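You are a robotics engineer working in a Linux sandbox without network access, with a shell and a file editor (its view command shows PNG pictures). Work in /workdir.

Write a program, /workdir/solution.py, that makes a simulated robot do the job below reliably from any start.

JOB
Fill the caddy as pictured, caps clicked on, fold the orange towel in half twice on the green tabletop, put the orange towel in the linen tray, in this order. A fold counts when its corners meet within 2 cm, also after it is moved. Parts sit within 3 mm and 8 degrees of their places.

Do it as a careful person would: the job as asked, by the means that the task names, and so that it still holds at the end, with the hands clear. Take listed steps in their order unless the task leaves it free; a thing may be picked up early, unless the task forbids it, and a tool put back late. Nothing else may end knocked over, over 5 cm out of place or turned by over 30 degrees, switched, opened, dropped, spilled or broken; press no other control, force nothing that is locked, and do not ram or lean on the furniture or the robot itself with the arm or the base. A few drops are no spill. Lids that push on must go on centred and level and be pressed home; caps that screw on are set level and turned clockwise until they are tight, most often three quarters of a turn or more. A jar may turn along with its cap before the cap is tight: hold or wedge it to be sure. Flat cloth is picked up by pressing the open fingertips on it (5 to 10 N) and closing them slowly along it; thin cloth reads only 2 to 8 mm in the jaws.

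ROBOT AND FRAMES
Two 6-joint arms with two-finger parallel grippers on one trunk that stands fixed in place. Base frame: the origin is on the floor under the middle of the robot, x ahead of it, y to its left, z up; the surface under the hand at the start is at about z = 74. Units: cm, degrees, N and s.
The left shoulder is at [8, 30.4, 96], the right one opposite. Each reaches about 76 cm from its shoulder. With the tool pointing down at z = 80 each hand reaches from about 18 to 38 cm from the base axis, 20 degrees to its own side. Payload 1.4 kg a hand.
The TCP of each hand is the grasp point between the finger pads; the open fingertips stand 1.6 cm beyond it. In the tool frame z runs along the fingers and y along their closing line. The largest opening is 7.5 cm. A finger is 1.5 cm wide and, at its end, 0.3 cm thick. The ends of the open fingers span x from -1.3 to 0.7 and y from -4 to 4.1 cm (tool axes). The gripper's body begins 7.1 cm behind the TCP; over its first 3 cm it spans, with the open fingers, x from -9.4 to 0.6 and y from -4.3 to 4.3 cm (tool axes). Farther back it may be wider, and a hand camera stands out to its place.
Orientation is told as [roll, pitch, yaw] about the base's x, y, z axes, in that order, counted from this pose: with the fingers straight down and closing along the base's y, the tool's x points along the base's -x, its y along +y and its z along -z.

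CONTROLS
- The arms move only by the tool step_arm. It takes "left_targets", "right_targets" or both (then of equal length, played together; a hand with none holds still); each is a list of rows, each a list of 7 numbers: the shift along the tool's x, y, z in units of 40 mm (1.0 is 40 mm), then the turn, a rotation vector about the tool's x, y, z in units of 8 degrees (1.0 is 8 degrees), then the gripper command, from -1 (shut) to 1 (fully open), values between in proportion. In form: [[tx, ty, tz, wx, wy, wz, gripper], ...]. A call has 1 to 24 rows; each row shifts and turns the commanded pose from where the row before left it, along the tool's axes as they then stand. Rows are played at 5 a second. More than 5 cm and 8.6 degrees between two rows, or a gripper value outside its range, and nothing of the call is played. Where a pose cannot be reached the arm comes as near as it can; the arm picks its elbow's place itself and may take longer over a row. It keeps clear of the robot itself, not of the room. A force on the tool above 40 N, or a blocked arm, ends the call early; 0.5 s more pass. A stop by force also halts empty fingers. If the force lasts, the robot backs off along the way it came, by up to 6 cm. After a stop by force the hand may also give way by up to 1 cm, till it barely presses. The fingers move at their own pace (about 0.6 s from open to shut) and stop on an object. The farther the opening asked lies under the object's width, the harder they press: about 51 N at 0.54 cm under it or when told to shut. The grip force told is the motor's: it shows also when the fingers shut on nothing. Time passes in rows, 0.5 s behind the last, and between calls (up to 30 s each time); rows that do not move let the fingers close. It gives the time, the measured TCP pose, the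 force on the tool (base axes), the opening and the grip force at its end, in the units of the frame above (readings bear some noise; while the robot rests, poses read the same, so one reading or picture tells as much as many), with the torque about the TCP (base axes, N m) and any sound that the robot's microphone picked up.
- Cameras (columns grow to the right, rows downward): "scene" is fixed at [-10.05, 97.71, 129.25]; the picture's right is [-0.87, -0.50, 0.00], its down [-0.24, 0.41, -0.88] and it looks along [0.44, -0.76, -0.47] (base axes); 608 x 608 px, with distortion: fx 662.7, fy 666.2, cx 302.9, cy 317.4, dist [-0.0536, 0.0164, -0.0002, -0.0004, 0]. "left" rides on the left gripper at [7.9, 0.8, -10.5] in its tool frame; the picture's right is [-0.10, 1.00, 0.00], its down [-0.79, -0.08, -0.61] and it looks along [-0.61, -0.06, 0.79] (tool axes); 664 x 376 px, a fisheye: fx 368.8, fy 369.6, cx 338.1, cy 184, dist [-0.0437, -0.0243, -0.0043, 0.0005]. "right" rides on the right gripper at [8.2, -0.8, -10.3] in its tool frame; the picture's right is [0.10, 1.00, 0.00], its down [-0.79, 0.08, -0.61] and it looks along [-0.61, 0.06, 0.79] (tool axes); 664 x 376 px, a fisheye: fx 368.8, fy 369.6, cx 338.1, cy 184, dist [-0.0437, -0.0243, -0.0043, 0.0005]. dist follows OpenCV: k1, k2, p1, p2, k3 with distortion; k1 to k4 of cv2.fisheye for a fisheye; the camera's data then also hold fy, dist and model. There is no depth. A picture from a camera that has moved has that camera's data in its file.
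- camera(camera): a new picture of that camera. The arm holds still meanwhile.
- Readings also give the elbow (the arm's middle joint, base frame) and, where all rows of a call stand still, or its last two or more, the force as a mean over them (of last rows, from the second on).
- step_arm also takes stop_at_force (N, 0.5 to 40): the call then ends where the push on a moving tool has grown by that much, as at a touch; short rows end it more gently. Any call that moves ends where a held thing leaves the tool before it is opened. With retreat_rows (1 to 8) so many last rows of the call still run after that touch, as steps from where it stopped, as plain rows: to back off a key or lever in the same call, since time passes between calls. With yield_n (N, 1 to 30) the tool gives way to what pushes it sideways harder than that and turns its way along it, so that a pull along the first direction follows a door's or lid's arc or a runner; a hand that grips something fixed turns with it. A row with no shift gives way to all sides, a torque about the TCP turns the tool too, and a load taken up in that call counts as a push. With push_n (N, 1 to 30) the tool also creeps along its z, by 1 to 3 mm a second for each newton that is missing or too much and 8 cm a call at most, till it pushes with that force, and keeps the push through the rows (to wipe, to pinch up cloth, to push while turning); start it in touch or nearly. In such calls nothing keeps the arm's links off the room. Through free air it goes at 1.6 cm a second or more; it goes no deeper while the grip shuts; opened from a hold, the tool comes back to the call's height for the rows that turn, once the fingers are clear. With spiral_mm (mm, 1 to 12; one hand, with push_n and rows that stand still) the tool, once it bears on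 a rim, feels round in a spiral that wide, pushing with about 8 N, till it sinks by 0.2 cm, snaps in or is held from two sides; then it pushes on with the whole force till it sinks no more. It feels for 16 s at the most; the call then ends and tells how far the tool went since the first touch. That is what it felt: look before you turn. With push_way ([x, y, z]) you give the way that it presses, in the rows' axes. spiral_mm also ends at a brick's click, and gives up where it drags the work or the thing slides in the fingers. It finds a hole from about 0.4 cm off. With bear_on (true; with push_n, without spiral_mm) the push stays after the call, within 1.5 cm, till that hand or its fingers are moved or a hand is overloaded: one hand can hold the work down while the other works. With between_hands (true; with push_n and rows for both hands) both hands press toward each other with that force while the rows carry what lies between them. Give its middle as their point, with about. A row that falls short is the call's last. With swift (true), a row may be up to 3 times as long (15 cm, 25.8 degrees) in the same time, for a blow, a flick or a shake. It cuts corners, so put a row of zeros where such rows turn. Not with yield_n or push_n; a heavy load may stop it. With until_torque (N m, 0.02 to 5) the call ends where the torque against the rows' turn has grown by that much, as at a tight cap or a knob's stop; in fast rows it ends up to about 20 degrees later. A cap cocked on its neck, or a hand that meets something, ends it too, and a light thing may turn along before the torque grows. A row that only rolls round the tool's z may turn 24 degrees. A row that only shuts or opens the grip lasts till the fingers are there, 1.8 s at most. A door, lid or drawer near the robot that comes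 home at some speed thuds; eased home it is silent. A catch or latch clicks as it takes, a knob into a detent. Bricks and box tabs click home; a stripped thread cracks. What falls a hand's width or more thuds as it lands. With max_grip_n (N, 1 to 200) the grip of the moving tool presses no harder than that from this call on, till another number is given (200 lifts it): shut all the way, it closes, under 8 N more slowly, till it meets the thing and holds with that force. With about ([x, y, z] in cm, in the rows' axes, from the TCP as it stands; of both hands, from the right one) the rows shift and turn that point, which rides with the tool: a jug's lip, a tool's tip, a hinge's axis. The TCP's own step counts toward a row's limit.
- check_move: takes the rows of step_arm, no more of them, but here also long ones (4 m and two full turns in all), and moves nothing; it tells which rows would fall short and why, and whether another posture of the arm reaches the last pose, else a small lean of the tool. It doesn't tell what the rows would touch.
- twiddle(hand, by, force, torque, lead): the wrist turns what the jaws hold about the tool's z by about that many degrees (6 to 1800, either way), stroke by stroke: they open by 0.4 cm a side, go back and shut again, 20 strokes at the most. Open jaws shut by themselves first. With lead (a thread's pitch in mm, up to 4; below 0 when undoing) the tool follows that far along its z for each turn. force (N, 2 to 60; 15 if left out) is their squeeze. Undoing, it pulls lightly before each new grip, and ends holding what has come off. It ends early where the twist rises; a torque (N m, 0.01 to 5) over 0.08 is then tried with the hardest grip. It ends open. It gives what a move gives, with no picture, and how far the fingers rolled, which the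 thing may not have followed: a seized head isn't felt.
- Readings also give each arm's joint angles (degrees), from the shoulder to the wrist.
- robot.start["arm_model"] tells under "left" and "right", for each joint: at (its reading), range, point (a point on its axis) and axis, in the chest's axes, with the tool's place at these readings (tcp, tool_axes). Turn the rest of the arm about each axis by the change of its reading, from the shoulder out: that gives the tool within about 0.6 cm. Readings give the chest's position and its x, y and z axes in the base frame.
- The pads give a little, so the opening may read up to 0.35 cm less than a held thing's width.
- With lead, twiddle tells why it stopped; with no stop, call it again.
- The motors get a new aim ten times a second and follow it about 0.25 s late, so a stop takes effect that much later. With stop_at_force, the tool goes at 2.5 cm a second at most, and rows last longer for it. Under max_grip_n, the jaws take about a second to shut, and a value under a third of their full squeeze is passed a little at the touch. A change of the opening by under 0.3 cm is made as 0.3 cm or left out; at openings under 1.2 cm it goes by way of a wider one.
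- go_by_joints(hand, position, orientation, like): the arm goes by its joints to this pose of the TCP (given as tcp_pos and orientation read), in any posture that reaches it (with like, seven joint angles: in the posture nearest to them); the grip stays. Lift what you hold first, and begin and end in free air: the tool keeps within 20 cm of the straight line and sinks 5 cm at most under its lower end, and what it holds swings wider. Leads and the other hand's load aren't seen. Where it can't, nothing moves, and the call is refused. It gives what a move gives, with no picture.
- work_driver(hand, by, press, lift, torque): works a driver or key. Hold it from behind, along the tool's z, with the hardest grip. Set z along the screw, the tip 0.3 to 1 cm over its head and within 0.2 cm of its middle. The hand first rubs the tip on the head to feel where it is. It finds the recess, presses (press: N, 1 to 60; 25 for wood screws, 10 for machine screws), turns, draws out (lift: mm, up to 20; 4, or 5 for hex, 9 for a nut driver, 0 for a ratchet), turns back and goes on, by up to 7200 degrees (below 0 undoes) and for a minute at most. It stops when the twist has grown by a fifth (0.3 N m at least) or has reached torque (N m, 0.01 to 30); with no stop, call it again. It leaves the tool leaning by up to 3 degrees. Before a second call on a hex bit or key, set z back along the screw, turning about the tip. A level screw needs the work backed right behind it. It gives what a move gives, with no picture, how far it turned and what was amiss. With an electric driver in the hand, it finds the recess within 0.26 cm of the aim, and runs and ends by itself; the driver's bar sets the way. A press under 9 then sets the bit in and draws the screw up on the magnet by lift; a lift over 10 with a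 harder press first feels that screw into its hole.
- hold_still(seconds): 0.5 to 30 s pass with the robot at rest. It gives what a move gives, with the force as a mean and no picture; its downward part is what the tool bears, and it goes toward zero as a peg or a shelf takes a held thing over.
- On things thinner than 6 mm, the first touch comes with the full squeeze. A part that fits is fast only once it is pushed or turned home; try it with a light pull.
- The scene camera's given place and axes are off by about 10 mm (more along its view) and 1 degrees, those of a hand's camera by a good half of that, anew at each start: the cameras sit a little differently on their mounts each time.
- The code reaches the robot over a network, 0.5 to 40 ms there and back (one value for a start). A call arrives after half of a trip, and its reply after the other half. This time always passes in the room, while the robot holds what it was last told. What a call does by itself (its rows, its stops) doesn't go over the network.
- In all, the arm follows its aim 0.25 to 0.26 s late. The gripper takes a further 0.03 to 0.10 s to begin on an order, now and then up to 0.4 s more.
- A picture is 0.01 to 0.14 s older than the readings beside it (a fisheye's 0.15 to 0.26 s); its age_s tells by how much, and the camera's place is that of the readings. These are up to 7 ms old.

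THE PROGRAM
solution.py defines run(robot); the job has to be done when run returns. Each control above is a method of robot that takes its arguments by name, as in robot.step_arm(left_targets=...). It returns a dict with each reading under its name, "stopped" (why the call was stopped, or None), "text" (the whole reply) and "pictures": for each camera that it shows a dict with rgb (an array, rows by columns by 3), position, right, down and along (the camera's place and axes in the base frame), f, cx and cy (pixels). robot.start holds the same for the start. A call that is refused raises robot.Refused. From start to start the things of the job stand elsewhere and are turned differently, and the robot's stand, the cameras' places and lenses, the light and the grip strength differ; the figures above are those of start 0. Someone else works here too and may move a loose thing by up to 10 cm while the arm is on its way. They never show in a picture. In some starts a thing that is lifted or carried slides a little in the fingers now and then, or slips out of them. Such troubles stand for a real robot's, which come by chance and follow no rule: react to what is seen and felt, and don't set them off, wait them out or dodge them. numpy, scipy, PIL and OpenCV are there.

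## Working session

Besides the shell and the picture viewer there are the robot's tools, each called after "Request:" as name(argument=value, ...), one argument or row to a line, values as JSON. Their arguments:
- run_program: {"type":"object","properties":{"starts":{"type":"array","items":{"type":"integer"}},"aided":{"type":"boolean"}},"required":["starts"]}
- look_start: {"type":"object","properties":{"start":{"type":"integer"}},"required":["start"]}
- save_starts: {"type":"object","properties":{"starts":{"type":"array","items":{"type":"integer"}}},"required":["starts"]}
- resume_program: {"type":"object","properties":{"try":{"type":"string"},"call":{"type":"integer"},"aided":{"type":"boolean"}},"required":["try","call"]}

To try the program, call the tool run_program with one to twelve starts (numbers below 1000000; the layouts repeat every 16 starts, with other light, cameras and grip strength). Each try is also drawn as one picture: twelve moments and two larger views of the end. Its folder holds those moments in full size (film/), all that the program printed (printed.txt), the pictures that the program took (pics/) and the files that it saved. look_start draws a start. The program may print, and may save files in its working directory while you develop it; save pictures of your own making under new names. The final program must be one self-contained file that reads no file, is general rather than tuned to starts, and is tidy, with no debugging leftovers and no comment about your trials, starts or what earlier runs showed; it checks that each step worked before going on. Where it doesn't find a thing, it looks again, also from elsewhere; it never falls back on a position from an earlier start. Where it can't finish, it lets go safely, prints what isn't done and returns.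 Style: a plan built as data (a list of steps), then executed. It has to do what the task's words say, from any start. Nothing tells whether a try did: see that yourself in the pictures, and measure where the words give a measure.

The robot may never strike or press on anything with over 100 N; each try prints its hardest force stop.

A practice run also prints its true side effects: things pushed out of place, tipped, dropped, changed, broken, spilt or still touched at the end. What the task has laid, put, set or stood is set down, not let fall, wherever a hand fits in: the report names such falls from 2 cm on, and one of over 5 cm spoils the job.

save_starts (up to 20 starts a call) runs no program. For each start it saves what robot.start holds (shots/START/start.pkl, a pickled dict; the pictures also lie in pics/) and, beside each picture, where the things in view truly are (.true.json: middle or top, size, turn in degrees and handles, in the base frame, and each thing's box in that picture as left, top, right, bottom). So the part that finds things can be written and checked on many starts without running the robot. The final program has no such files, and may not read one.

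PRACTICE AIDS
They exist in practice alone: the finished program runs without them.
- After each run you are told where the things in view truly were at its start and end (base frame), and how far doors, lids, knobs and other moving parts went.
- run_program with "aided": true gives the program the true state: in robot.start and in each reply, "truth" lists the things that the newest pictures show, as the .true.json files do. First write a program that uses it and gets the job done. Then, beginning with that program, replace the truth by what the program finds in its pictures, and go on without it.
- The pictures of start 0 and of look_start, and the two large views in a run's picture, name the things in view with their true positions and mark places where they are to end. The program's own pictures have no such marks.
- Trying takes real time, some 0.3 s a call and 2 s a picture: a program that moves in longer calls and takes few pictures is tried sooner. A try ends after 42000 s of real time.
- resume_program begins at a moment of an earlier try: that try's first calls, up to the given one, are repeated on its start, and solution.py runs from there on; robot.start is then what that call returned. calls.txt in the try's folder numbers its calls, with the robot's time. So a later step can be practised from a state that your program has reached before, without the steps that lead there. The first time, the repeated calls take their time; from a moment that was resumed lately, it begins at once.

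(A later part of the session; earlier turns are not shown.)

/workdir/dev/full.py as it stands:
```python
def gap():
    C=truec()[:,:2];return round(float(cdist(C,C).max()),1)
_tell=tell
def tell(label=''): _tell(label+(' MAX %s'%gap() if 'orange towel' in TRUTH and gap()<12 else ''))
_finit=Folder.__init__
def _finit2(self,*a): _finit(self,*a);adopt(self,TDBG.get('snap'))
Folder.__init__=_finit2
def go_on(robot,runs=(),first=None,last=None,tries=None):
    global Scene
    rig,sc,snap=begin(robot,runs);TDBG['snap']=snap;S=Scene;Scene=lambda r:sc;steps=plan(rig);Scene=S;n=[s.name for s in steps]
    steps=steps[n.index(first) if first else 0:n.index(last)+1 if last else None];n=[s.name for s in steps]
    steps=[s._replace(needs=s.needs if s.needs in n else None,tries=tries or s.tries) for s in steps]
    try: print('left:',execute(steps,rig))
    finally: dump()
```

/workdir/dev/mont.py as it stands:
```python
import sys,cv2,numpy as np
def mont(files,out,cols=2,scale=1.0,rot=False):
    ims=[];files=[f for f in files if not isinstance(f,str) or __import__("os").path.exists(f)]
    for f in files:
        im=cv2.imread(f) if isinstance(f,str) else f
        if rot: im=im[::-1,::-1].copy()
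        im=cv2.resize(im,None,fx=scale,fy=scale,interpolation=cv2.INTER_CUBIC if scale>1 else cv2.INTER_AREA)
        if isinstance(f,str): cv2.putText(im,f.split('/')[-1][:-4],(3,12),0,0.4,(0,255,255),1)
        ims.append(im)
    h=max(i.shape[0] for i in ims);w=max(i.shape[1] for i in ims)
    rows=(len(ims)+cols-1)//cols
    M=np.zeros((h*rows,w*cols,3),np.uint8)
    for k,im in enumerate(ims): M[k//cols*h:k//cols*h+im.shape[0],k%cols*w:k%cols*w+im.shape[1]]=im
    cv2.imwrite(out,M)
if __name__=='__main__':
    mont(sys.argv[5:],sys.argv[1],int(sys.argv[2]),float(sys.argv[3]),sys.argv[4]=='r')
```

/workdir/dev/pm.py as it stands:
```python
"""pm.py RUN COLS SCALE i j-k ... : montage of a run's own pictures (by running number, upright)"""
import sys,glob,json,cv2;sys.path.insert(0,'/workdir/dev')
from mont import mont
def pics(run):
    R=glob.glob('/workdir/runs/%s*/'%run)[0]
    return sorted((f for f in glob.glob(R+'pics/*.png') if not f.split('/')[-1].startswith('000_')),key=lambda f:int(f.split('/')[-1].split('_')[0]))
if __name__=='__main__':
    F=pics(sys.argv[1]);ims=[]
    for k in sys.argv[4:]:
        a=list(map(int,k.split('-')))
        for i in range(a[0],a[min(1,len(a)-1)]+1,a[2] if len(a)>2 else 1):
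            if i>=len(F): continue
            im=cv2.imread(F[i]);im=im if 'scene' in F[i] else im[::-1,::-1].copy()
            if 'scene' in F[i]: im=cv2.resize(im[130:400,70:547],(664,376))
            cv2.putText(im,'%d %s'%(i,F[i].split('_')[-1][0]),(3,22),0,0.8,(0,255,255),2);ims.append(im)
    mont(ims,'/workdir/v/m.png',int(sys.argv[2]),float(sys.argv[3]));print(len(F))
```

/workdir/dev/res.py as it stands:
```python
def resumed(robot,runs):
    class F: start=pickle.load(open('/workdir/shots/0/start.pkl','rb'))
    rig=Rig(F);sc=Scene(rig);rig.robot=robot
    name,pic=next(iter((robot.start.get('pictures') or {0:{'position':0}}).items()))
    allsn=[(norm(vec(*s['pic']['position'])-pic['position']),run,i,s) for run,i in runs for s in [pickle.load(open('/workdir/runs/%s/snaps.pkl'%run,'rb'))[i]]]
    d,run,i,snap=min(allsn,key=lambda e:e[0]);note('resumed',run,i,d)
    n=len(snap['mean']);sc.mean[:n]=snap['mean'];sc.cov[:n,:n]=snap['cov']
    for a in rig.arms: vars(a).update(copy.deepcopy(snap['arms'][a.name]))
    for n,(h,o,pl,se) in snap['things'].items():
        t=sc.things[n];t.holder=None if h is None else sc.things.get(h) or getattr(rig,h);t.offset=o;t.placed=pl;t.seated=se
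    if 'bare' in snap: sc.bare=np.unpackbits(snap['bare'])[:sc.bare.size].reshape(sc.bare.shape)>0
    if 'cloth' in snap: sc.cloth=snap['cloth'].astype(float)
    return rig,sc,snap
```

```bash
cd /workdir && cat src/35_things.py src/90_plan.py && ls runs/099_start117 && cat runs/099_start117/printed.txt
```

```text
# ---------------------------------------------------------------- the things of the job

WHITE = (PALE, GREY)
METAL = (PALE, GREY, DARK, WOOD, OTHER, YELLOW)
FLOOR = 0.8
COLOURS = {"blue": BLUE, "green": GREEN, "pink": PINK}
RINGS = {"blue": (3.3, 7.19), "green": (3.3, 0.98), "pink": (3.3, -5.23)}
MUG_RING, SOAP_DISH, BRUSH_DISH, SLOT = (-3.0, 7.77), (-3.17, 1.63), (-3.17, -5.06), (3.23, -9.7)
COLLAR, WAIST = 9.04, 5.5


def bottle_shape(colour):
    return [turned([(1.85, 0), (1.89, 0.05), (1.89, 3.3)], [colour]),
            turned([(1.92, 3.3), (1.92, 7.08)], WHITE),
            turned([(1.89, 7.08), (1.89, 7.71), (1.31, 8.48)], [colour]),
            turned([(1.34, 8.8), (1.34, COLLAR)], [colour]),
            turned([(0.89, 8.48), (0.89, 10.04), (0.76, 10.2)], [colour])]


def cap_shape(colour):
    return [turned([(1.35, 0), (1.35, 1.87), (1.23, 2.0)], [colour])]


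def ring_shape(colour, at=(0, 0)):
    return [turned([(2.365, FLOOR), (2.365, 3.37)], [colour], at)]


def disc(radius, thickness, colours):
    """A coin about its middle, its faces looking along y."""
    angles = np.arange(24) * np.pi / 12
    return Piece([(radius * math.sin(a), y, radius * math.cos(a)) for a in angles
                  for y in (-thickness / 2, thickness / 2)], colours, 0.15)


@functools.lru_cache(maxsize=64)
def finger_shape(width):
    """Both fingers in the tool's frame."""
    shape = []
    for side in (1, -1):
        def level(z, front, back, thickness):
            return [(front, side * width / 2, z), (front, side * (width / 2 + thickness), z),
                    (back, side * width / 2, z), (back, side * (width / 2 + 0.15), z)]

        tip, knee, root = level(1.65, 0.47, -0.71, 0.28), level(-0.62, 0.45, -2.49, 0.69), level(-3, 0.45, -3.93, 1.61)
        shape += [Piece(tip + knee, [DARK, GREY], 0.15), Piece(knee + root, [DARK, GREY], 0.15),
                  Piece(level(-2.9, 0.55, -4.03, 1.7) + level(-7, 1, -9, 3), [])]
    return shape


MUG = [turned([(2.15, 0), (2.47, 6.95), (2.42, 7.0)], [YELLOW])]
SOAP = [block((3.4, 5.0, 2.17), 0, WHITE, rounding=0.51)]
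BRISTLES = (2.2, 6.1, 1.35)
BRUSH = [block(BRISTLES, 1.15, []), block((2.4, 6.4, 1.2), 0, METAL + (ORANGE,), rounding=0.3)]
ROUGH_BRUSH = [block((2.3, 6.2, 2.4), 0, METAL + (ORANGE,), rounding=0.3), block((1, 1, 0.5), 0.3, (WOOD, YELLOW))]
HOLDER_FOOT = 3.0
HOLDER = [block((2.7, 0.9, 2.4), 0.4, []), block((4.0, HOLDER_FOOT, 0.02), 0.38, METAL)]
ROUGH_HOLDER = [HOLDER[1], block((1.5, 0.1, 1.5), 1.2, (YELLOW, WOOD))]
EMPTY_HOLDER = [block((3.0, 0.9, 1.0), 0.4, []), HOLDER[1]]
COIN = [disc(1.3, 0.22, (YELLOW, WOOD, OTHER))]
CADDY = [block((12.37, 21.6, 0.585), FLOOR - 0.585, WHITE, rounding=0.29),
         turned([(2.65, FLOOR), (2.65, 2.37)], WHITE, MUG_RING),
         block((4.15, 5.7, 0.87), FLOOR, WHITE, SOAP_DISH),
         block((3.15, 7.15, 0.87), FLOOR, WHITE, BRUSH_DISH),
         block((3.45, 1.0, 1.22), FLOOR, WHITE, SLOT)]
CADDY += [ring_shape(COLOURS[name], at)[0] for name, at in RINGS.items()]
TRAY = [Piece([(x * (14 + r * math.cos(a)), y * (9 + r * math.sin(a)), z) for r, z in ((1.35, 0), (1.5, 4.4))
               for a in np.radians(range(0, 91, 22)) for x in (1, -1) for y in (1, -1)], [BLUE], 0.5)]
FURNITURE = [block((40, 90, 11), TABLE_Z, [], (-4.5, 0)), turned([(6, 85), (6, 104)], [], (7, 30.4)),
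             turned([(6, 85), (6, 104)], [], (7, -30.4))]


def on_its_side(radius, flare=0.0):
    """The pose of a round thing that lies with its top toward x and its waist over the origin."""
    return pose((-WAIST, 0, radius), rot((0, math.radians(90 - flare), 0)))


class Thing:
    """Something to be found. It is at a spot on the table, or rides on a holder: a hand or another thing."""

    def __init__(self, name, shape, period=0, rough=None, tipping=None):
        self.name, self.shape, self.rough, self.period = name, shape, rough or shape, period
        self.upright, self.tipping, self.tipped, self.strayed = shape, tipping, False, False
        self.spot, self.index, self.placed, self.misfits = None, None, False, 0
        self.holder, self.offset, self.seated, self.hints = None, None, False, []
        self.height, self.large = max(piece.high[2] for piece in shape), shape[0].radius > 10
        self.colours = functools.reduce(lambda a, b: a | b, [piece.colours for piece in shape + self.rough])

    @property
    def found(self):
        return self.holder.found if isinstance(self.holder, Thing) else self.placed

    def pose(self):
        return on_table(*self.spot) if self.holder is None else self.holder.pose() @ self.offset

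    def put_on(self, holder, offset, seated=False):
        self.holder, self.offset, self.seated, self.placed, self.hints = holder, offset, seated, True, []

    def lose(self):
        self.hints = [vec(*self.pose()[:2, 3], 0)]
        self.holder, self.offset, self.seated, self.placed, self.misfits, self.strayed = None, None, False, False, 0, True

    def tip(self, tipped):
        """Think of the thing as lying on its side, or as standing."""
        self.shape = self.rough = [piece.moved(self.tipping) for piece in self.upright] if tipped else self.upright
        self.tipped, self.period, self.height = tipped, 360 * tipped, max(piece.high[2] for piece in self.shape)


def job_things():
    things = [Thing("caddy", CADDY, 360)]
    things += [Thing(f"{name} bottle", bottle_shape(colour), tipping=on_its_side(1.9)) for name, colour in COLOURS.items()]
    things += [Thing("mug", MUG, tipping=on_its_side(2.15, 2.6))]
    things += [Thing(f"{name} cap", cap_shape(colour)) for name, colour in COLOURS.items()]
    things += [Thing("soap", SOAP, 180), Thing("brush", BRUSH, 180, ROUGH_BRUSH),
               Thing("coin holder", HOLDER, 180, ROUGH_HOLDER), Thing("coin", COIN, 180), Thing("tray", TRAY, 180)]
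    things[-2].put_on(things[-3], pose((0, 0, 1.75)))
    return {thing.name: thing for thing in things}
# ---------------------------------------------------------------- the plan

# A step: its name, how it is done, how the hands are made safe when it fails, how often it may fail,
# the step that it builds on, and the step to go back to when the earlier work has come undone.
Step = namedtuple("Step", "name action recover tries needs restart", defaults=(2, None, None))

# After so many seconds no step is tried more than twice.
PATIENCE = 6000


def plan(rig):
    scene = Scene(rig)
    filler, folder = Filler(rig, scene), Folder(rig, scene)
    return [
        Step("look over the table", filler.begin, filler.recover),
        *(Step(f"seat the {seat.thing}", functools.partial(filler.fill, seat), filler.recover) for seat in SEATS),
        Step("find the towel", folder.survey, folder.recover),
        Step("slide the tray aside", folder.make_room, folder.recover, 2, "find the towel"),
        Step("stand the coin holder aside", lambda: filler.make_room(folder.needed()), filler.recover, 2, "find the towel"),
        Step("spread the towel", folder.spread, folder.recover, 20, "find the towel"),
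        Step("fold the towel once", folder.fold_lengthwise, folder.recover, 8, "spread the towel", "spread the towel"),
        Step("fold the towel again", folder.fold_across, folder.recover, 8, "fold the towel once", "spread the towel"),
        Step("see that its corners meet", folder.check_on_table, folder.recover, 8, "fold the towel again", "spread the towel"),
        Step("put the towel in the tray", folder.put_in_tray, folder.recover, 6, "fold the towel again", "slide the tray aside"),
        Step("see that it lies folded", folder.check_in_tray, folder.recover, 6, "put the towel in the tray", "slide the tray aside"),
        Step("put the tray back", folder.put_back, folder.recover),
        Step("put the coin holder back", filler.put_back, filler.recover),
        Step("take the hands away", filler.finish, filler.recover),
    ]


def attempt(name, action):
    """Do something, and return what went wrong, if anything did."""
    try:
        action()
    except Exception as trouble:
        print(f"{name}: {trouble}")
        note(" < ".join(f"{f.name}:{f.lineno}" for f in __import__("traceback").extract_tb(trouble.__traceback__)[::-1]))
        return trouble
    return None


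def execute(steps, rig):
    """Work through the steps. Returns the names of those that are not done."""
    names = [step.name for step in steps]
    done, failures, index = {None}, dict.fromkeys(names, 0), 0
    while index < len(steps):
        step, index = steps[index], index + 1
        if step.needs not in done:
            continue
        note("STEP", step.name)
        trouble = attempt(step.name, step.action)
        if trouble is None:
            done.add(step.name)
            continue
        attempt("let go", step.recover)
        failures[step.name] += 1
        back = names.index(step.restart if isinstance(trouble, Undone) else step.name)
        done -= set(names[back:])
        if failures[step.name] < (step.tries if rig.time < PATIENCE else 2):
            index = back
    return [name for name in names if name not in done]


def run(robot):
    rig = Rig(robot)
    left_over = execute(plan(rig), rig)
    print("Not done: " + "; ".join(left_over) if left_over else "All done.")
calls.txt
film
film.png
pics
printed.txt
solution.py
soap: it does not show where it was
brush: it does not show where it was
brush: it does not show where it was
brush: the fingers missed it
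brush: the fingers missed it
brush: the fingers missed it
brush: the fingers missed it
brush: the fingers missed it
brush: the fingers missed it
brush: the fingers missed it
brush: the fingers missed it
brush: it does not show where it was
All done.
```

```bash
cd /workdir && for d in runs/099_start*; do echo "== $d  $(tail -1 $d/calls.txt | cut -c1-60)"; cat $d/printed.txt | sort | uniq -c | sort -rn; done; cat dev/pi.py; cat dev/ov.py | head -60; ls runs/099_start117/pics | head
```

```text
== runs/099_start117  678 1183.6 s go_by_joints
      8 brush: the fingers missed it
      3 brush: it does not show where it was
      1 soap: it does not show where it was
      1 All done.
== runs/099_start121  1304 2482.5 s go_by_joints
      2 spread the towel: the towel does not show
      2 see that its corners meet: the towel's edges do not meet
      1 spread the towel: the right hand gets no hold of the towel
      1 All done.
== runs/099_start127  714 1280.3 s go_by_joints
      1 All done.
== runs/099_start128  1278 2311.2 s go_by_joints
      2 see that its corners meet: the towel's edges do not meet
      1 spread the towel: the right hand gets no hold of the towel
      1 spread the towel: stopped in row 24 (left hand): the held thing left the tool; the commanded pose is now the measured one
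      1 mug: it has been moved
      1 mug: it does not show where it was
      1 mug: it does not show in its place
      1 All done.
== runs/099_start129  555 973.8 s go_by_joints
      1 coin holder: stopped in row 8 (left hand): the held thing left the tool; the commanded pose is now the measured one
      1 All done.
== runs/099_start130  936 1759.3 s go_by_joints
      1 spread the towel: the right hand gets no hold of the towel
      1 see that it lies folded: the towel's edges do not meet
      1 All done.
== runs/099_start131  1160 2109.9 s go_by_joints
      1 spread the towel: the left hand cannot reach [46.8  0.  89.9]
      1 fold the towel once: the towel's edges do not meet
      1 brush: the arm did not follow
      1 All done.
== runs/099_start132  576 996.3 s go_by_joints
      1 brush: stopped in row 3 (left hand): the held thing left the tool; the commanded pose is now the measured one
      1 All done.
== runs/099_start133  600 1061.2 s go_by_joints
      1 soap: it does not show where it was
      1 All done.
== runs/099_start134  970 1820.3 s go_by_joints
      1 All done.
== runs/099_start135  849 1518.8 s go_by_joints
      3 coin: it does not show where it was
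      1 see that its corners meet: the towel's edges do not meet
      1 All done.
== runs/099_start136  1510 2804.1 s go_by_joints
      1 spread the towel: the towel does not show
      1 spread the towel: stopped in row 3 (left hand): the held thing left the tool; the commanded pose is now the measured one
      1 see that its corners meet: the towel's edges do not meet
      1 see that it lies folded: the towel's edges do not meet
      1 brush: stopped in row 8 (left hand): the held thing left the tool; the commanded pose is now the measured one
      1 All done.
import sys,json;sys.path.insert(0,'dev')
from pm import pics
F=pics(sys.argv[1]);a,b=map(int,sys.argv[2:4])
for i,f in enumerate(F):
    n=int(f.split('/')[-1].split('_')[0])
    if a<=n<=b:
        try: d=json.load(open(f[:-4]+'.json'));print(i,f.split('/')[-1],d['position'],[round(v,2) for v in d['along']])
        except Exception: print(i,f)
"""offline views from a run's snapshots"""
import glob,pickle,sys,os,re,functools
sys.path.insert(0,'/workdir/dev')
from mont import mont
for f in sorted(glob.glob('/workdir/src/*.py')): exec(open(f).read())
def note(*a): pass
np.set_printoptions(suppress=True,linewidth=200,precision=2)
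exec(open('/workdir/dev/res.py').read().replace("pickle.load(open('/workdir/runs/%s/snaps.pkl'%run,'rb'))","snaps(run)"))
@functools.cache
def snaps(run): return pickle.load(open('/workdir/runs/%s/snaps.pkl'%run,'rb'))
def oldview(run,i):
    run=glob.glob('/workdir/runs/%s*'%run)[0].split('/')[-1];s=snaps(run)[i]
    class Rb:
        start={}
        def camera(camera): return {'pictures':{camera:dict(s['pic'],rgb=cv2.imread('/workdir/runs/%s/r%03d.png'%(run,i))[...,::-1])}}
    rig,sc,snap=resumed(Rb,[(run,i)]);return sc.look(getattr(rig,s['arm']))
def world(run,i):
    s=snaps(run)[i]
    class Rb:
        start={}
        def camera(camera): return {'pictures':{camera:dict(s['pic'],rgb=cv2.imread('/workdir/runs/%s/r%03d.png'%(run,i))[...,::-1])}}
    return resumed(Rb,[(run,i)])
def stepsnap(run,name):
    return [int(re.search(r'\[(\d+)',l).group(1)) for l in open('/workdir/runs/%s/log.txt'%run) if 'STEP '+name in l]
FULL=[r for r in ['072_start45','073_start50','073_start55','081_start64','081_start70','086_start65','086_start67','087_start68','087_start74','088_start72','088_start75','089_start73','089_start76','089_start78','089_start79','091_start85','091_start87','091_start88','091_start108'] if os.path.getsize('/workdir/runs/%s/snaps.pkl'%r)]
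000_left.json
000_left.png
000_right.json
000_right.png
000_scene.json
000_scene.png
007_left.json
007_left.png
010_left.json
010_left.png
```

```bash
cd /workdir && cat dev/fb.sh dev/clean.sh dev/build.sh; ls dev | tr '\n' ' '; head -30 runs/099_start117/calls.txt
```

```text
#!/bin/bash
# fb.sh "args of go_on" : the whole program with logging
cd /workdir; echo "def run(robot): go_on(robot,$1)" > dev/_run.py; dev/build.sh dev/dbg.py dev/res.py dev/tdbg.py dev/full.py dev/_run.py
#!/bin/bash
# the final program: src without the logging
cd /workdir
python3 - <<'P'
import glob,re,ast
s='\n\n\n'.join(open(f).read().strip('\n') for f in sorted(glob.glob('src/*.py')))+'\n'
s=''.join(l for l in s.splitlines(True) if not re.match(r'\s*(note|shot|tell)\(',l) and not l.rstrip().endswith('#D'))
t=ast.parse(s);open('solution.py','w').write(s);open('dev/clean.py','w').write(s)
assert not re.search(r'\b(note|shot|tell)\(|TRUTH|__import__',s)
defs=[n.name for n in ast.walk(t) if isinstance(n,(ast.FunctionDef,ast.ClassDef))]+[x.id for n in t.body if isinstance(n,ast.Assign) for g in n.targets for x in ast.walk(g) if isinstance(x,ast.Name)]
print(len(s.splitlines()),'lines; unused:',[d for d in defs if len(re.findall(r'\b'+d+r'\b',s))<2],'long:',[i+1 for i,l in enumerate(s.splitlines()) if len(l)>140])
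P
#!/bin/bash
# dev/build.sh [dev files...] : src + extras -> solution.py
cd /workdir
python3 - "$@" <<'P'
import sys,glob
fs=sorted(glob.glob('src/*.py'))+sys.argv[1:]
open('solution.py','w').write('\n\n\n'.join(open(f).read().strip('\n') for f in fs)+'\n')
compile(open('solution.py').read(),'solution.py','exec')
P
80_towel_v1.py 80_towel_v2.py 80_towel_v3.py K1.pkl LAY.pkl _run.py a1.py a10.py a11.py a12.py a13.py a14.py a15.py a16.py a17.py a18.py a19.py a2.py a20.py a21.py a22.py a23.py a24.py a3.py a4.py a5.py a6.py a7.py a8.py a9.py b.sh b1.py b2.py b3.py b4.py base0.py build.sh c1.py c2.py c3.py c4.py c5.py c6.py c7.py callno.py cb.py cd.py cg.py clean.py clean.sh cn.py co.py cv.py d1.py d2.py d3.py dbg.py e1.py e10.py e11.py e12.py e13.py e14.py e15.py e16.py e17.py e18.py e19.py e2.py e20.py e21.py e22.py e23.py e24.py e25.py e26.py e27.py e28.py e29.py e3.py e30.py e31.py e32.py e33.py e34.py e35.py e36.py e37.py e38.py e39.py e4.py e40.py e41.py e42.py e43.py e44.py e45.py e46.py e47.py e48.py e49.py e5.py e6.py e7.py e8.py e9.py ed.py f1.py f2.py f3.py f4.py f5.py fb.sh full.py g1.py g2.py g3.py h1.py k1.py k2.py k3.py k4.py k5.py k6.py k7.py lab2.py lab3.py lab4.py lab5.py lab6.py lay.py lay2.py lay3.py lay4.py lay5.py lay6.py lay7.py lay8.py lay9.py lg.sh ly.py m1.py m2.py mc.py mc2.py mm.py mont.py ms.py n1.npy n1.py n2.py n3.py n4.py n5.py n6.py n7.py old_80_towel_twopass.txt ov.py p1.py p2.py p3.py p4.py pi.py pm.py reach.py res.py rig0.py rm.py rp.py sfm.py side.py solution_095.py solution_099.py sum.py t1.py tc.py tdbg.py tip_test.py tl.sh tw.py vt.py 1 0.8 s go_by_joints
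2 4.6 s step_arm
3 5.3 s go_by_joints
4 6.0 s go_by_joints
5 7.3 s step_arm
6 7.3 s camera
7 12.7 s step_arm
8 12.7 s camera
9 16.0 s step_arm
10 16.0 s camera
11 21.6 s step_arm
12 21.6 s camera
13 24.0 s step_arm
14 24.0 s camera
15 26.6 s step_arm
16 26.6 s camera
17 27.8 s step_arm
18 31.5 s step_arm
19 33.2 s step_arm
20 33.2 s camera
21 37.3 s step_arm
22 37.3 s camera
23 40.2 s step_arm
24 40.2 s camera
25 41.7 s step_arm
26 44.6 s step_arm
27 44.6 s camera
28 46.3 s step_arm
29 47.8 s step_arm
30 49.1 s step_arm
```

```bash
cd /workdir && cat src/30_vision.py
```

```text
# ---------------------------------------------------------------- pictures

OTHER, TABLE, BLUE, GREEN, PINK, ORANGE, YELLOW, WOOD, PALE, GREY, DARK, UNSEEN = range(12)


class View:
    """A picture with its lens, its pose in the base frame and a colour label for each pixel."""

    def __init__(self, picture):
        self.rgb = np.asarray(picture["rgb"], np.float32)
        self.height, self.width = self.rgb.shape[:2]
        self.focal = vec(picture["f"], picture["fy"])
        self.centre = vec(picture["cx"], picture["cy"])
        self.dist = np.array(picture["dist"], float)
        self.fisheye = picture["model"] == "fisheye"
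        self.pose = camera_pose(picture)
        self.labels = self.label_colours()

    def label_colours(self):
        """Colours are judged against the tabletop's, which takes out exposure and colour cast."""
        level = np.log(cv2.GaussianBlur(self.rgb, (0, 0), 0.7) + 8)
        red, blue, bright = level[..., 0] - level[..., 1], level[..., 2] - level[..., 1], level.max(axis=2)
        table = (red < -0.07) & (red > -0.45) & (blue < -0.03) & (blue > -0.45) & (bright > 4.2)
        usual = (-0.16, -0.21, 5.0)
        if table.sum() > 4000:
            usual = [np.median(channel[table]) for channel in (red, blue, bright)]
        red, blue, bright = red - usual[0], blue - usual[1], bright - usual[2]
        shade = np.minimum(bright, 0)
        labels = np.full(red.shape, OTHER, np.uint8)
        neutral = (red > 0.08) & (red < 0.42) & (blue > -0.16) & (blue < 0.42)
        labels[neutral] = GREY
        labels[neutral & (bright > -0.3)] = PALE
        labels[(bright < -0.55) & (red > -0.05) & (red < 0.5) & (blue > -0.25)] = DARK
        labels[(red < 0.085) & (blue < 0.13) & (blue > -0.6)] = TABLE
        labels[(red > 0.15) & (blue < -0.2)] = WOOD
        labels[(bright < -1.05) | ((bright < -0.7) & (red > 0.085))] = DARK
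        labels[(red > 0.1) & (red < 0.62) & (blue < -0.6 + 0.3 * shade)] = YELLOW
        labels[(red > 0.56 - 0.15 * shade) & (blue < 0.08)] = ORANGE
        labels[(red > 0.42 - 0.1 * shade) & (blue > 0.13)] = PINK
        labels[(red < 0.1) & (blue - 0.25 * red > 0.42)] = BLUE
        labels[(red < -0.1) & (blue < -0.1) & (red + blue < -0.42 + 0.65 * shade)] = GREEN
        self.creamy, self.ruddy = bright - 3 * blue, red
        return labels

    def copy(self):
        twin = copy.copy(self)
        twin.labels = self.labels.copy()
        return twin

    @property
    def eye(self):
        return self.pose[:3, 3]

    def project(self, points):
        """Pixels of base-frame points; those behind or far beside the camera land outside the picture."""
        local = (np.asarray(points, float) - self.eye) @ self.pose[:3, :3]
        radius = np.maximum(np.hypot(local[..., 0], local[..., 1]), 1e-9)
        angle = np.arctan2(radius, local[..., 2])
        k = self.dist
        if self.fisheye:
            a = angle * angle
            spread = np.where(angle < 1.15, angle * (1 + a * (k[0] + a * (k[1] + a * (k[2] + a * k[3])))), 2 * angle)
        else:
            a = np.tan(np.minimum(angle, 1.0)) ** 2
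            spread = np.sqrt(a) * (1 + a * (k[0] + a * k[1]))
        return self.centre + self.focal * local[..., :2] * (spread / radius)[..., None]

    def rays(self, pixels):
        flat = (np.asarray(pixels, float) - self.centre) / self.focal
        spread = np.maximum(np.linalg.norm(flat, axis=-1), 1e-9)
        k, guess = self.dist, spread
        for _ in range(12):
            a = guess * guess
            grown = 1 + a * (k[0] + a * (k[1] + (a * (k[2] + a * k[3]) if self.fisheye else 0)))
            guess = np.minimum(spread / grown, 1.25)
        angle = guess if self.fisheye else np.arctan(guess)
        local = np.concatenate([flat * (np.sin(angle) / spread)[..., None], np.cos(angle)[..., None]], axis=-1)
        return local @ self.pose[:3, :3].T

    def on_level(self, pixels, z):
        rays = self.rays(pixels)
        return self.eye + rays * ((z - self.eye[2]) / np.minimum(rays[..., 2], -1e-3))[..., None]

    def inside(self, pixels, border=0):
        u, v = pixels[..., 0], pixels[..., 1]
        within_lens = np.linalg.norm((pixels - self.centre) / self.focal, axis=-1) < 0.93
        return (u >= border) & (v >= border) & (u <= self.width - 1 - border) & (v <= self.height - 1 - border) & within_lens

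    def labels_at(self, pixels):
        u = np.clip(np.rint(pixels[..., 0]), 0, self.width - 1).astype(int)
        v = np.clip(np.rint(pixels[..., 1]), 0, self.height - 1).astype(int)
        return np.where(self.inside(pixels), self.labels[v, u], UNSEEN)

    def cover(self, shape, T, grow=0):
        """The pixels that a shape takes up."""
        mask = np.zeros((self.height, self.width), np.uint8)
        for piece in shape:
            pixels = self.project(apply(T, piece.points))
            if self.inside(pixels, -30).any():
                cv2.fillConvexPoly(mask, cv2.convexHull(np.rint(pixels).astype(np.int32)), 1)
        kernel = np.ones((2 * abs(grow) + 1,) * 2, np.uint8)
        return (cv2.dilate if grow > 0 else cv2.erode)(mask, kernel) > 0

    def facing(self, solids):
        """The pixels whose rays meet large solids that stand in the base frame."""
        grid = np.stack(np.meshgrid(np.arange(2, self.width, 4), np.arange(2, self.height, 4)), axis=-1)
        met = np.any([np.isfinite(solid.entry(self.eye, self.rays(grid).reshape(-1, 3))) for solid in solids], axis=0)
        return cv2.resize(met.reshape(grid.shape[:2]).astype(np.uint8), (self.width, self.height)) > 0

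    def showing(self, colours, labels=None):
        return (colours >> (self.labels if labels is None else labels).astype(int)) & 1 > 0

    def sample(self, image, pixels):
        pixels = pixels.astype(np.float32)
        return cv2.remap(image, pixels[..., 0], pixels[..., 1], cv2.INTER_LINEAR, borderMode=cv2.BORDER_REPLICATE)

    def find_edges(self, pixels, normals, colours, reach, against_dark):
        """Along each normal, how far off the nearest place lies where the wanted colour ends (nan: none)."""
        offsets = np.arange(-reach - 4, reach + 4.01, 0.5)
        lines = pixels[:, None] + offsets[None, :, None] * normals[:, None]
        labels = self.labels_at(lines)
        own = self.showing(colours[:, None], labels).astype(int)
        unknown = (labels == UNSEEN) | ((labels == DARK) & (own == 0) & (not against_dark))
        middle = np.arange(8, len(offsets) - 8)
        before = sum(own[:, middle - k] for k in (0, 1, 3, 5))
        after = sum(own[:, middle + k] | unknown[:, middle + k] for k in (3, 5, 7))
        ends = (before == 4) & (own[:, middle + 1] == 0) & (after == 0)
        nearest = middle[np.argmin(np.where(ends, np.abs(offsets[middle]), 1e3), axis=1)]
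        window = np.arange(-6, 7)
        profile = self.sample(self.rgb, lines)[np.arange(len(pixels))[:, None], nearest[:, None] + window]
        change = profile[:, -2:].mean(axis=1) - profile[:, :2].mean(axis=1)
        slope = np.einsum("nkc,nc->nk", profile[:, 2:] - profile[:, :-2], unit(change))
        weight = np.maximum(slope - 0.4 * slope.max(axis=1, keepdims=True), 0)
        found = offsets[nearest] + 0.5 * (weight @ window[1:-1]) / np.maximum(weight.sum(axis=1), 1e-6)
        found[~ends.any(axis=1) | (np.linalg.norm(change, axis=1) < 12)] = np.nan
        return found, ~unknown[:, len(offsets) // 2 + np.arange(-6, 7, 3)].any(axis=1)


# ---------------------------------------------------------------- shapes and their outlines

class Piece:
    """A convex solid whose outline shows in the given colours."""

    def __init__(self, corners, colours, spacing=0.3, is_round=False):
        self.corners, self.is_round = np.asarray(corners, float), is_round
        self.low, self.high = self.corners.min(axis=0), self.corners.max(axis=0)
        self.colours = sum(1 << colour for colour in colours)
        hull = ConvexHull(self.corners)
        self.planes = np.unique(hull.equations.round(6), axis=0)
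        self.middle = self.corners.mean(axis=0)
        self.radius = np.linalg.norm(self.corners - self.middle, axis=1).max()
        rows = []
        for face, (triangle, neighbours) in enumerate(zip(hull.simplices, hull.neighbors)):
            for k, other in enumerate(neighbours):
                first, second = hull.equations[face, :3], hull.equations[other, :3]
                if other > face and first @ second < 0.9999:
                    a, b = self.corners[np.delete(triangle, k)]
                    count = max(1, round(norm(b - a) / spacing))
                    rows += [(a + (b - a) * (i + 0.5) / count, unit(b - a), first, second) for i in range(count)]
        self.points, self.tangents, self.first, self.second = np.array(rows).transpose(1, 0, 2)

    def painted(self, *colours):
        piece = copy.copy(self)
        piece.colours = sum(1 << colour for colour in colours)
        return piece

    def moved(self, T):
        piece = copy.copy(self)
        piece.corners, piece.points, piece.middle = (apply(T, points) for points in (self.corners, self.points, self.middle))
        piece.tangents, piece.first, piece.second = (ways @ T[:3, :3].T for ways in (self.tangents, self.first, self.second))
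        piece.low, piece.high = piece.corners.min(axis=0), piece.corners.max(axis=0)
        piece.planes, piece.is_round = self.planes @ inverse(T), self.is_round and tilt_of(T) < 1
        return piece

    def entry(self, eye, rays):
        """Distance at which each ray enters the solid (inf: it misses), in the solid's frame."""
        gap = -(self.planes[:, :3] @ eye + self.planes[:, 3])
        rate = rays @ self.planes[:, :3].T
        reach = gap / np.where(np.abs(rate) < 1e-9, 1e-9, rate)
        enter = np.where(rate < 0, reach, -np.inf).max(axis=1)
        leave = np.where(rate >= 0, reach, np.inf).min(axis=1)
        return np.where((enter < leave) & (leave > 0), enter, np.inf)

    def gap(self, points):
        """Distance of points from the upright column that holds the solid (below 0: inside)."""
        aside, half = np.abs(points - (self.low + self.high) / 2)[:, :2], (self.high - self.low)[:2] / 2
        over = np.linalg.norm(aside, axis=1, keepdims=True) - half[0] if self.is_round else aside - half
        over = np.column_stack([over, points[:, 2] - self.high[2]])
        return np.linalg.norm(np.maximum(over, 0), axis=1) + np.minimum(over.max(axis=1), 0)


def turned(profile, colours, at=(0, 0), sides=36):
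    """A solid of revolution from (radius, height) pairs."""
    angles = np.arange(sides) * 2 * np.pi / sides
    corners = [(at[0] + r * math.cos(a), at[1] + r * math.sin(a), z) for r, z in profile for a in angles]
    return Piece(corners, colours, is_round=True)


def block(size, low, colours, at=(0, 0), rounding=0.0, spacing=0.3):
    signs = np.array([(x, y, z) for x in (-1, 1) for y in (-1, 1) for z in (-1, 1)], float)
    bulge = unit(np.array([(x, y, z) for x in range(3) for y in range(3) for z in range(3) if max(x, y, z) == 2], float))
    corners = (np.array(size) / 2 - rounding + rounding * (bulge if rounding else bulge[:1]))[None] * signs[:, None]
    return Piece(corners.reshape(-1, 3) + (at[0], at[1], low + size[2] / 2), colours, spacing)


def outline(view, shape, T, others=(), whole=False):
    """The visible outline of a shape at pose T: points, their pixels, outward normals and colours."""
    eye = apply(inverse(T), view.eye)
    solids = [(piece, T) for piece in shape] + [(piece, place) for pieces, place in others for piece in pieces]
    found = []
    for piece in shape:
        if not piece.colours:
            continue
        sight = piece.points - eye
        rim = (np.einsum("ij,ij->i", piece.first, sight) < 0) != (np.einsum("ij,ij->i", piece.second, sight) < 0)
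        out = unit(np.cross(piece.tangents[rim], sight[rim]))
        out *= np.sign(np.einsum("ij,ij->i", out, (piece.first + piece.second)[rim]))[:, None]
        points, out, along = apply(T, piece.points[rim]), out @ T[:3, :3].T, piece.tangents[rim] @ T[:3, :3].T
        depth = np.linalg.norm(points - view.eye, axis=1)
        rays = unit(points + out * (2.0 * depth / view.focal[0])[:, None] - view.eye)
        clear = np.ones(len(points), bool)
        for solid, place in solids:
            to_middle = apply(place, solid.middle) - view.eye
            near = np.linalg.norm(np.cross(rays, to_middle), axis=1) < solid.radius
            if solid is not piece and near.any():
                hit = solid.entry(apply(inverse(place), view.eye), rays[near] @ place[:3, :3])
                clear[near] &= np.isinf(hit) if solid.colours & piece.colours or not solid.colours else hit > depth[near] - 0.4
        found.append((points[clear], out[clear], along[clear], np.full(clear.sum(), piece.colours)))
    points, out, along, colours = (np.concatenate(column) for column in zip(*found))
    pixels = view.project(points)
    normals = unit(view.project(points + 0.01 * along) - pixels)[:, ::-1] * (1, -1)
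    normals *= np.sign(np.einsum("ij,ij->i", normals, view.project(points + 0.01 * out) - pixels))[:, None]
    shown = view.inside(pixels, 3) | whole
    return points[shown], pixels[shown], normals[shown], colours[shown]


class Fit:
    """A shape's pose as a picture shows it, with how much of the outline bears it out."""

    def __init__(self, T, information=None, matched=0, share=0.0):
        self.pose, self.matched, self.share = T, matched, share
        self.information = np.zeros((6, 6)) if information is None else information

    def good(self, matched=20, share=0.55):
        return self.matched >= matched and self.share >= share


def stiffness(shift, turn):
    """The weight of a prior from its spreads: cm along, and degrees about, the base's axes."""
    return np.diag(1 / np.r_[np.broadcast_to(shift, 3), np.radians(np.broadcast_to(turn, 3))] ** 2)


def fit_outline(view, shape, start, prior, others=(), reach=12, against_dark=False, centre=None):
    """Move a shape from its start pose until its outline lies on the picture's colour edges."""
    T, centre = start, start if centre is None else centre
    fit = Fit(start)
    for span in [reach, reach] + [s for s in (24, 12, 6, 6) if s < reach] + [3, 3]:
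        points, pixels, normals, colours = outline(view, shape, T, others)
        if len(points) < 6:
            return Fit(start)
        off, visible = view.find_edges(pixels, normals, colours, span, against_dark)
        seen = np.isfinite(off)
        if seen.sum() < 6:
            return Fit(start)
        points, pixels, normals, off = points[seen], pixels[seen], normals[seen], off[seen]
        rate = np.stack([np.einsum("ij,ij->i", view.project(points + 0.01 * axis) - pixels, normals) for axis in np.eye(3)], 1) / 0.01
        J = np.hstack([rate, np.cross(points - T[:3, 3], rate)])
        step, pull = np.zeros(6), prior @ difference(centre, T)
        for width in (span / 2, span / 3, span / 5, span / 5):
            weight = 1 / (1 + ((off - J @ step) / width) ** 2) ** 2 / max(width, 0.8) ** 2
            information = J.T @ (J * weight[:, None])
            step = np.linalg.solve(information + prior, J.T @ (weight * off) + pull)
        T = nudged(T, step)
        matched = int((np.abs(off - J @ step) < 1.3).sum())
        fit = Fit(T, information, matched, matched / max(matched, visible.sum(), 1))
    return fit


def on_table(x, y, yaw=0.0):
    return pose((x, y, TABLE_Z), turn_z(yaw))


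def search(view, shape, centre, reach, yaws, slack=0.3):
    """Places on the table, as x, y and yaw, where the picture shows a shape's outline, best first."""
    axis = np.arange(-reach, reach + 0.01, 1.3 * slack)
    grid = np.stack(np.meshgrid(axis + centre[0], axis + centre[1], [TABLE_Z]), axis=-1).reshape(-1, 3)
    key = shape[-1]
    away = cv2.distanceTransform((~view.showing(key.colours)).astype(np.uint8), cv2.DIST_L2, 3)
    pixels, scales = view.project(grid + key.middle * UP), view.focal[0] / np.linalg.norm(grid - view.eye, axis=1)
    near = view.sample(away, pixels.reshape(len(axis), -1, 2)).ravel() < (0.35 * key.radius + norm(key.middle[:2])) * scales
    seeds = near & view.inside(pixels) & (scales > 5)
    grid, scales = grid[seeds], scales[seeds]
    cells = np.unique(grid[:, :2] // 6, axis=0, return_inverse=True)[1].ravel()
    found = []
    for cell in np.unique(cells):
        places, scale = grid[cells == cell], scales[cells == cell].mean()
        middle = places.mean(axis=0)
        for yaw in yaws:
            points, _, normals, colours = outline(view, shape, pose(middle, turn_z(yaw)), whole=True)
            some = slice(None, None, 1 + len(points) // 48)
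            pixels = view.project(points[some] + (places - middle)[:, None])
            inner, outer = (view.labels_at(pixels + sign * max(slack * scale, 2.0) * normals[some]) for sign in (-1, 1))
            seen = (inner != UNSEEN) & (outer != UNSEEN)
            borne = seen & view.showing(colours[some], inner) & ~view.showing(colours[some], outer)
            scores = borne.sum(axis=1) / np.maximum(seen.sum(axis=1), 0.7 * seen.shape[1] + 1e-6)
            found.append((scores.max(), vec(*places[scores.argmax(), :2], yaw)))
    best = []
    for score, spot in sorted(found, key=lambda entry: -entry[0]):
        if score > 0.42 and all(norm((spot - other)[:2]) > 1.5 for other in best):
            best.append(spot)
    return best[:4]
```

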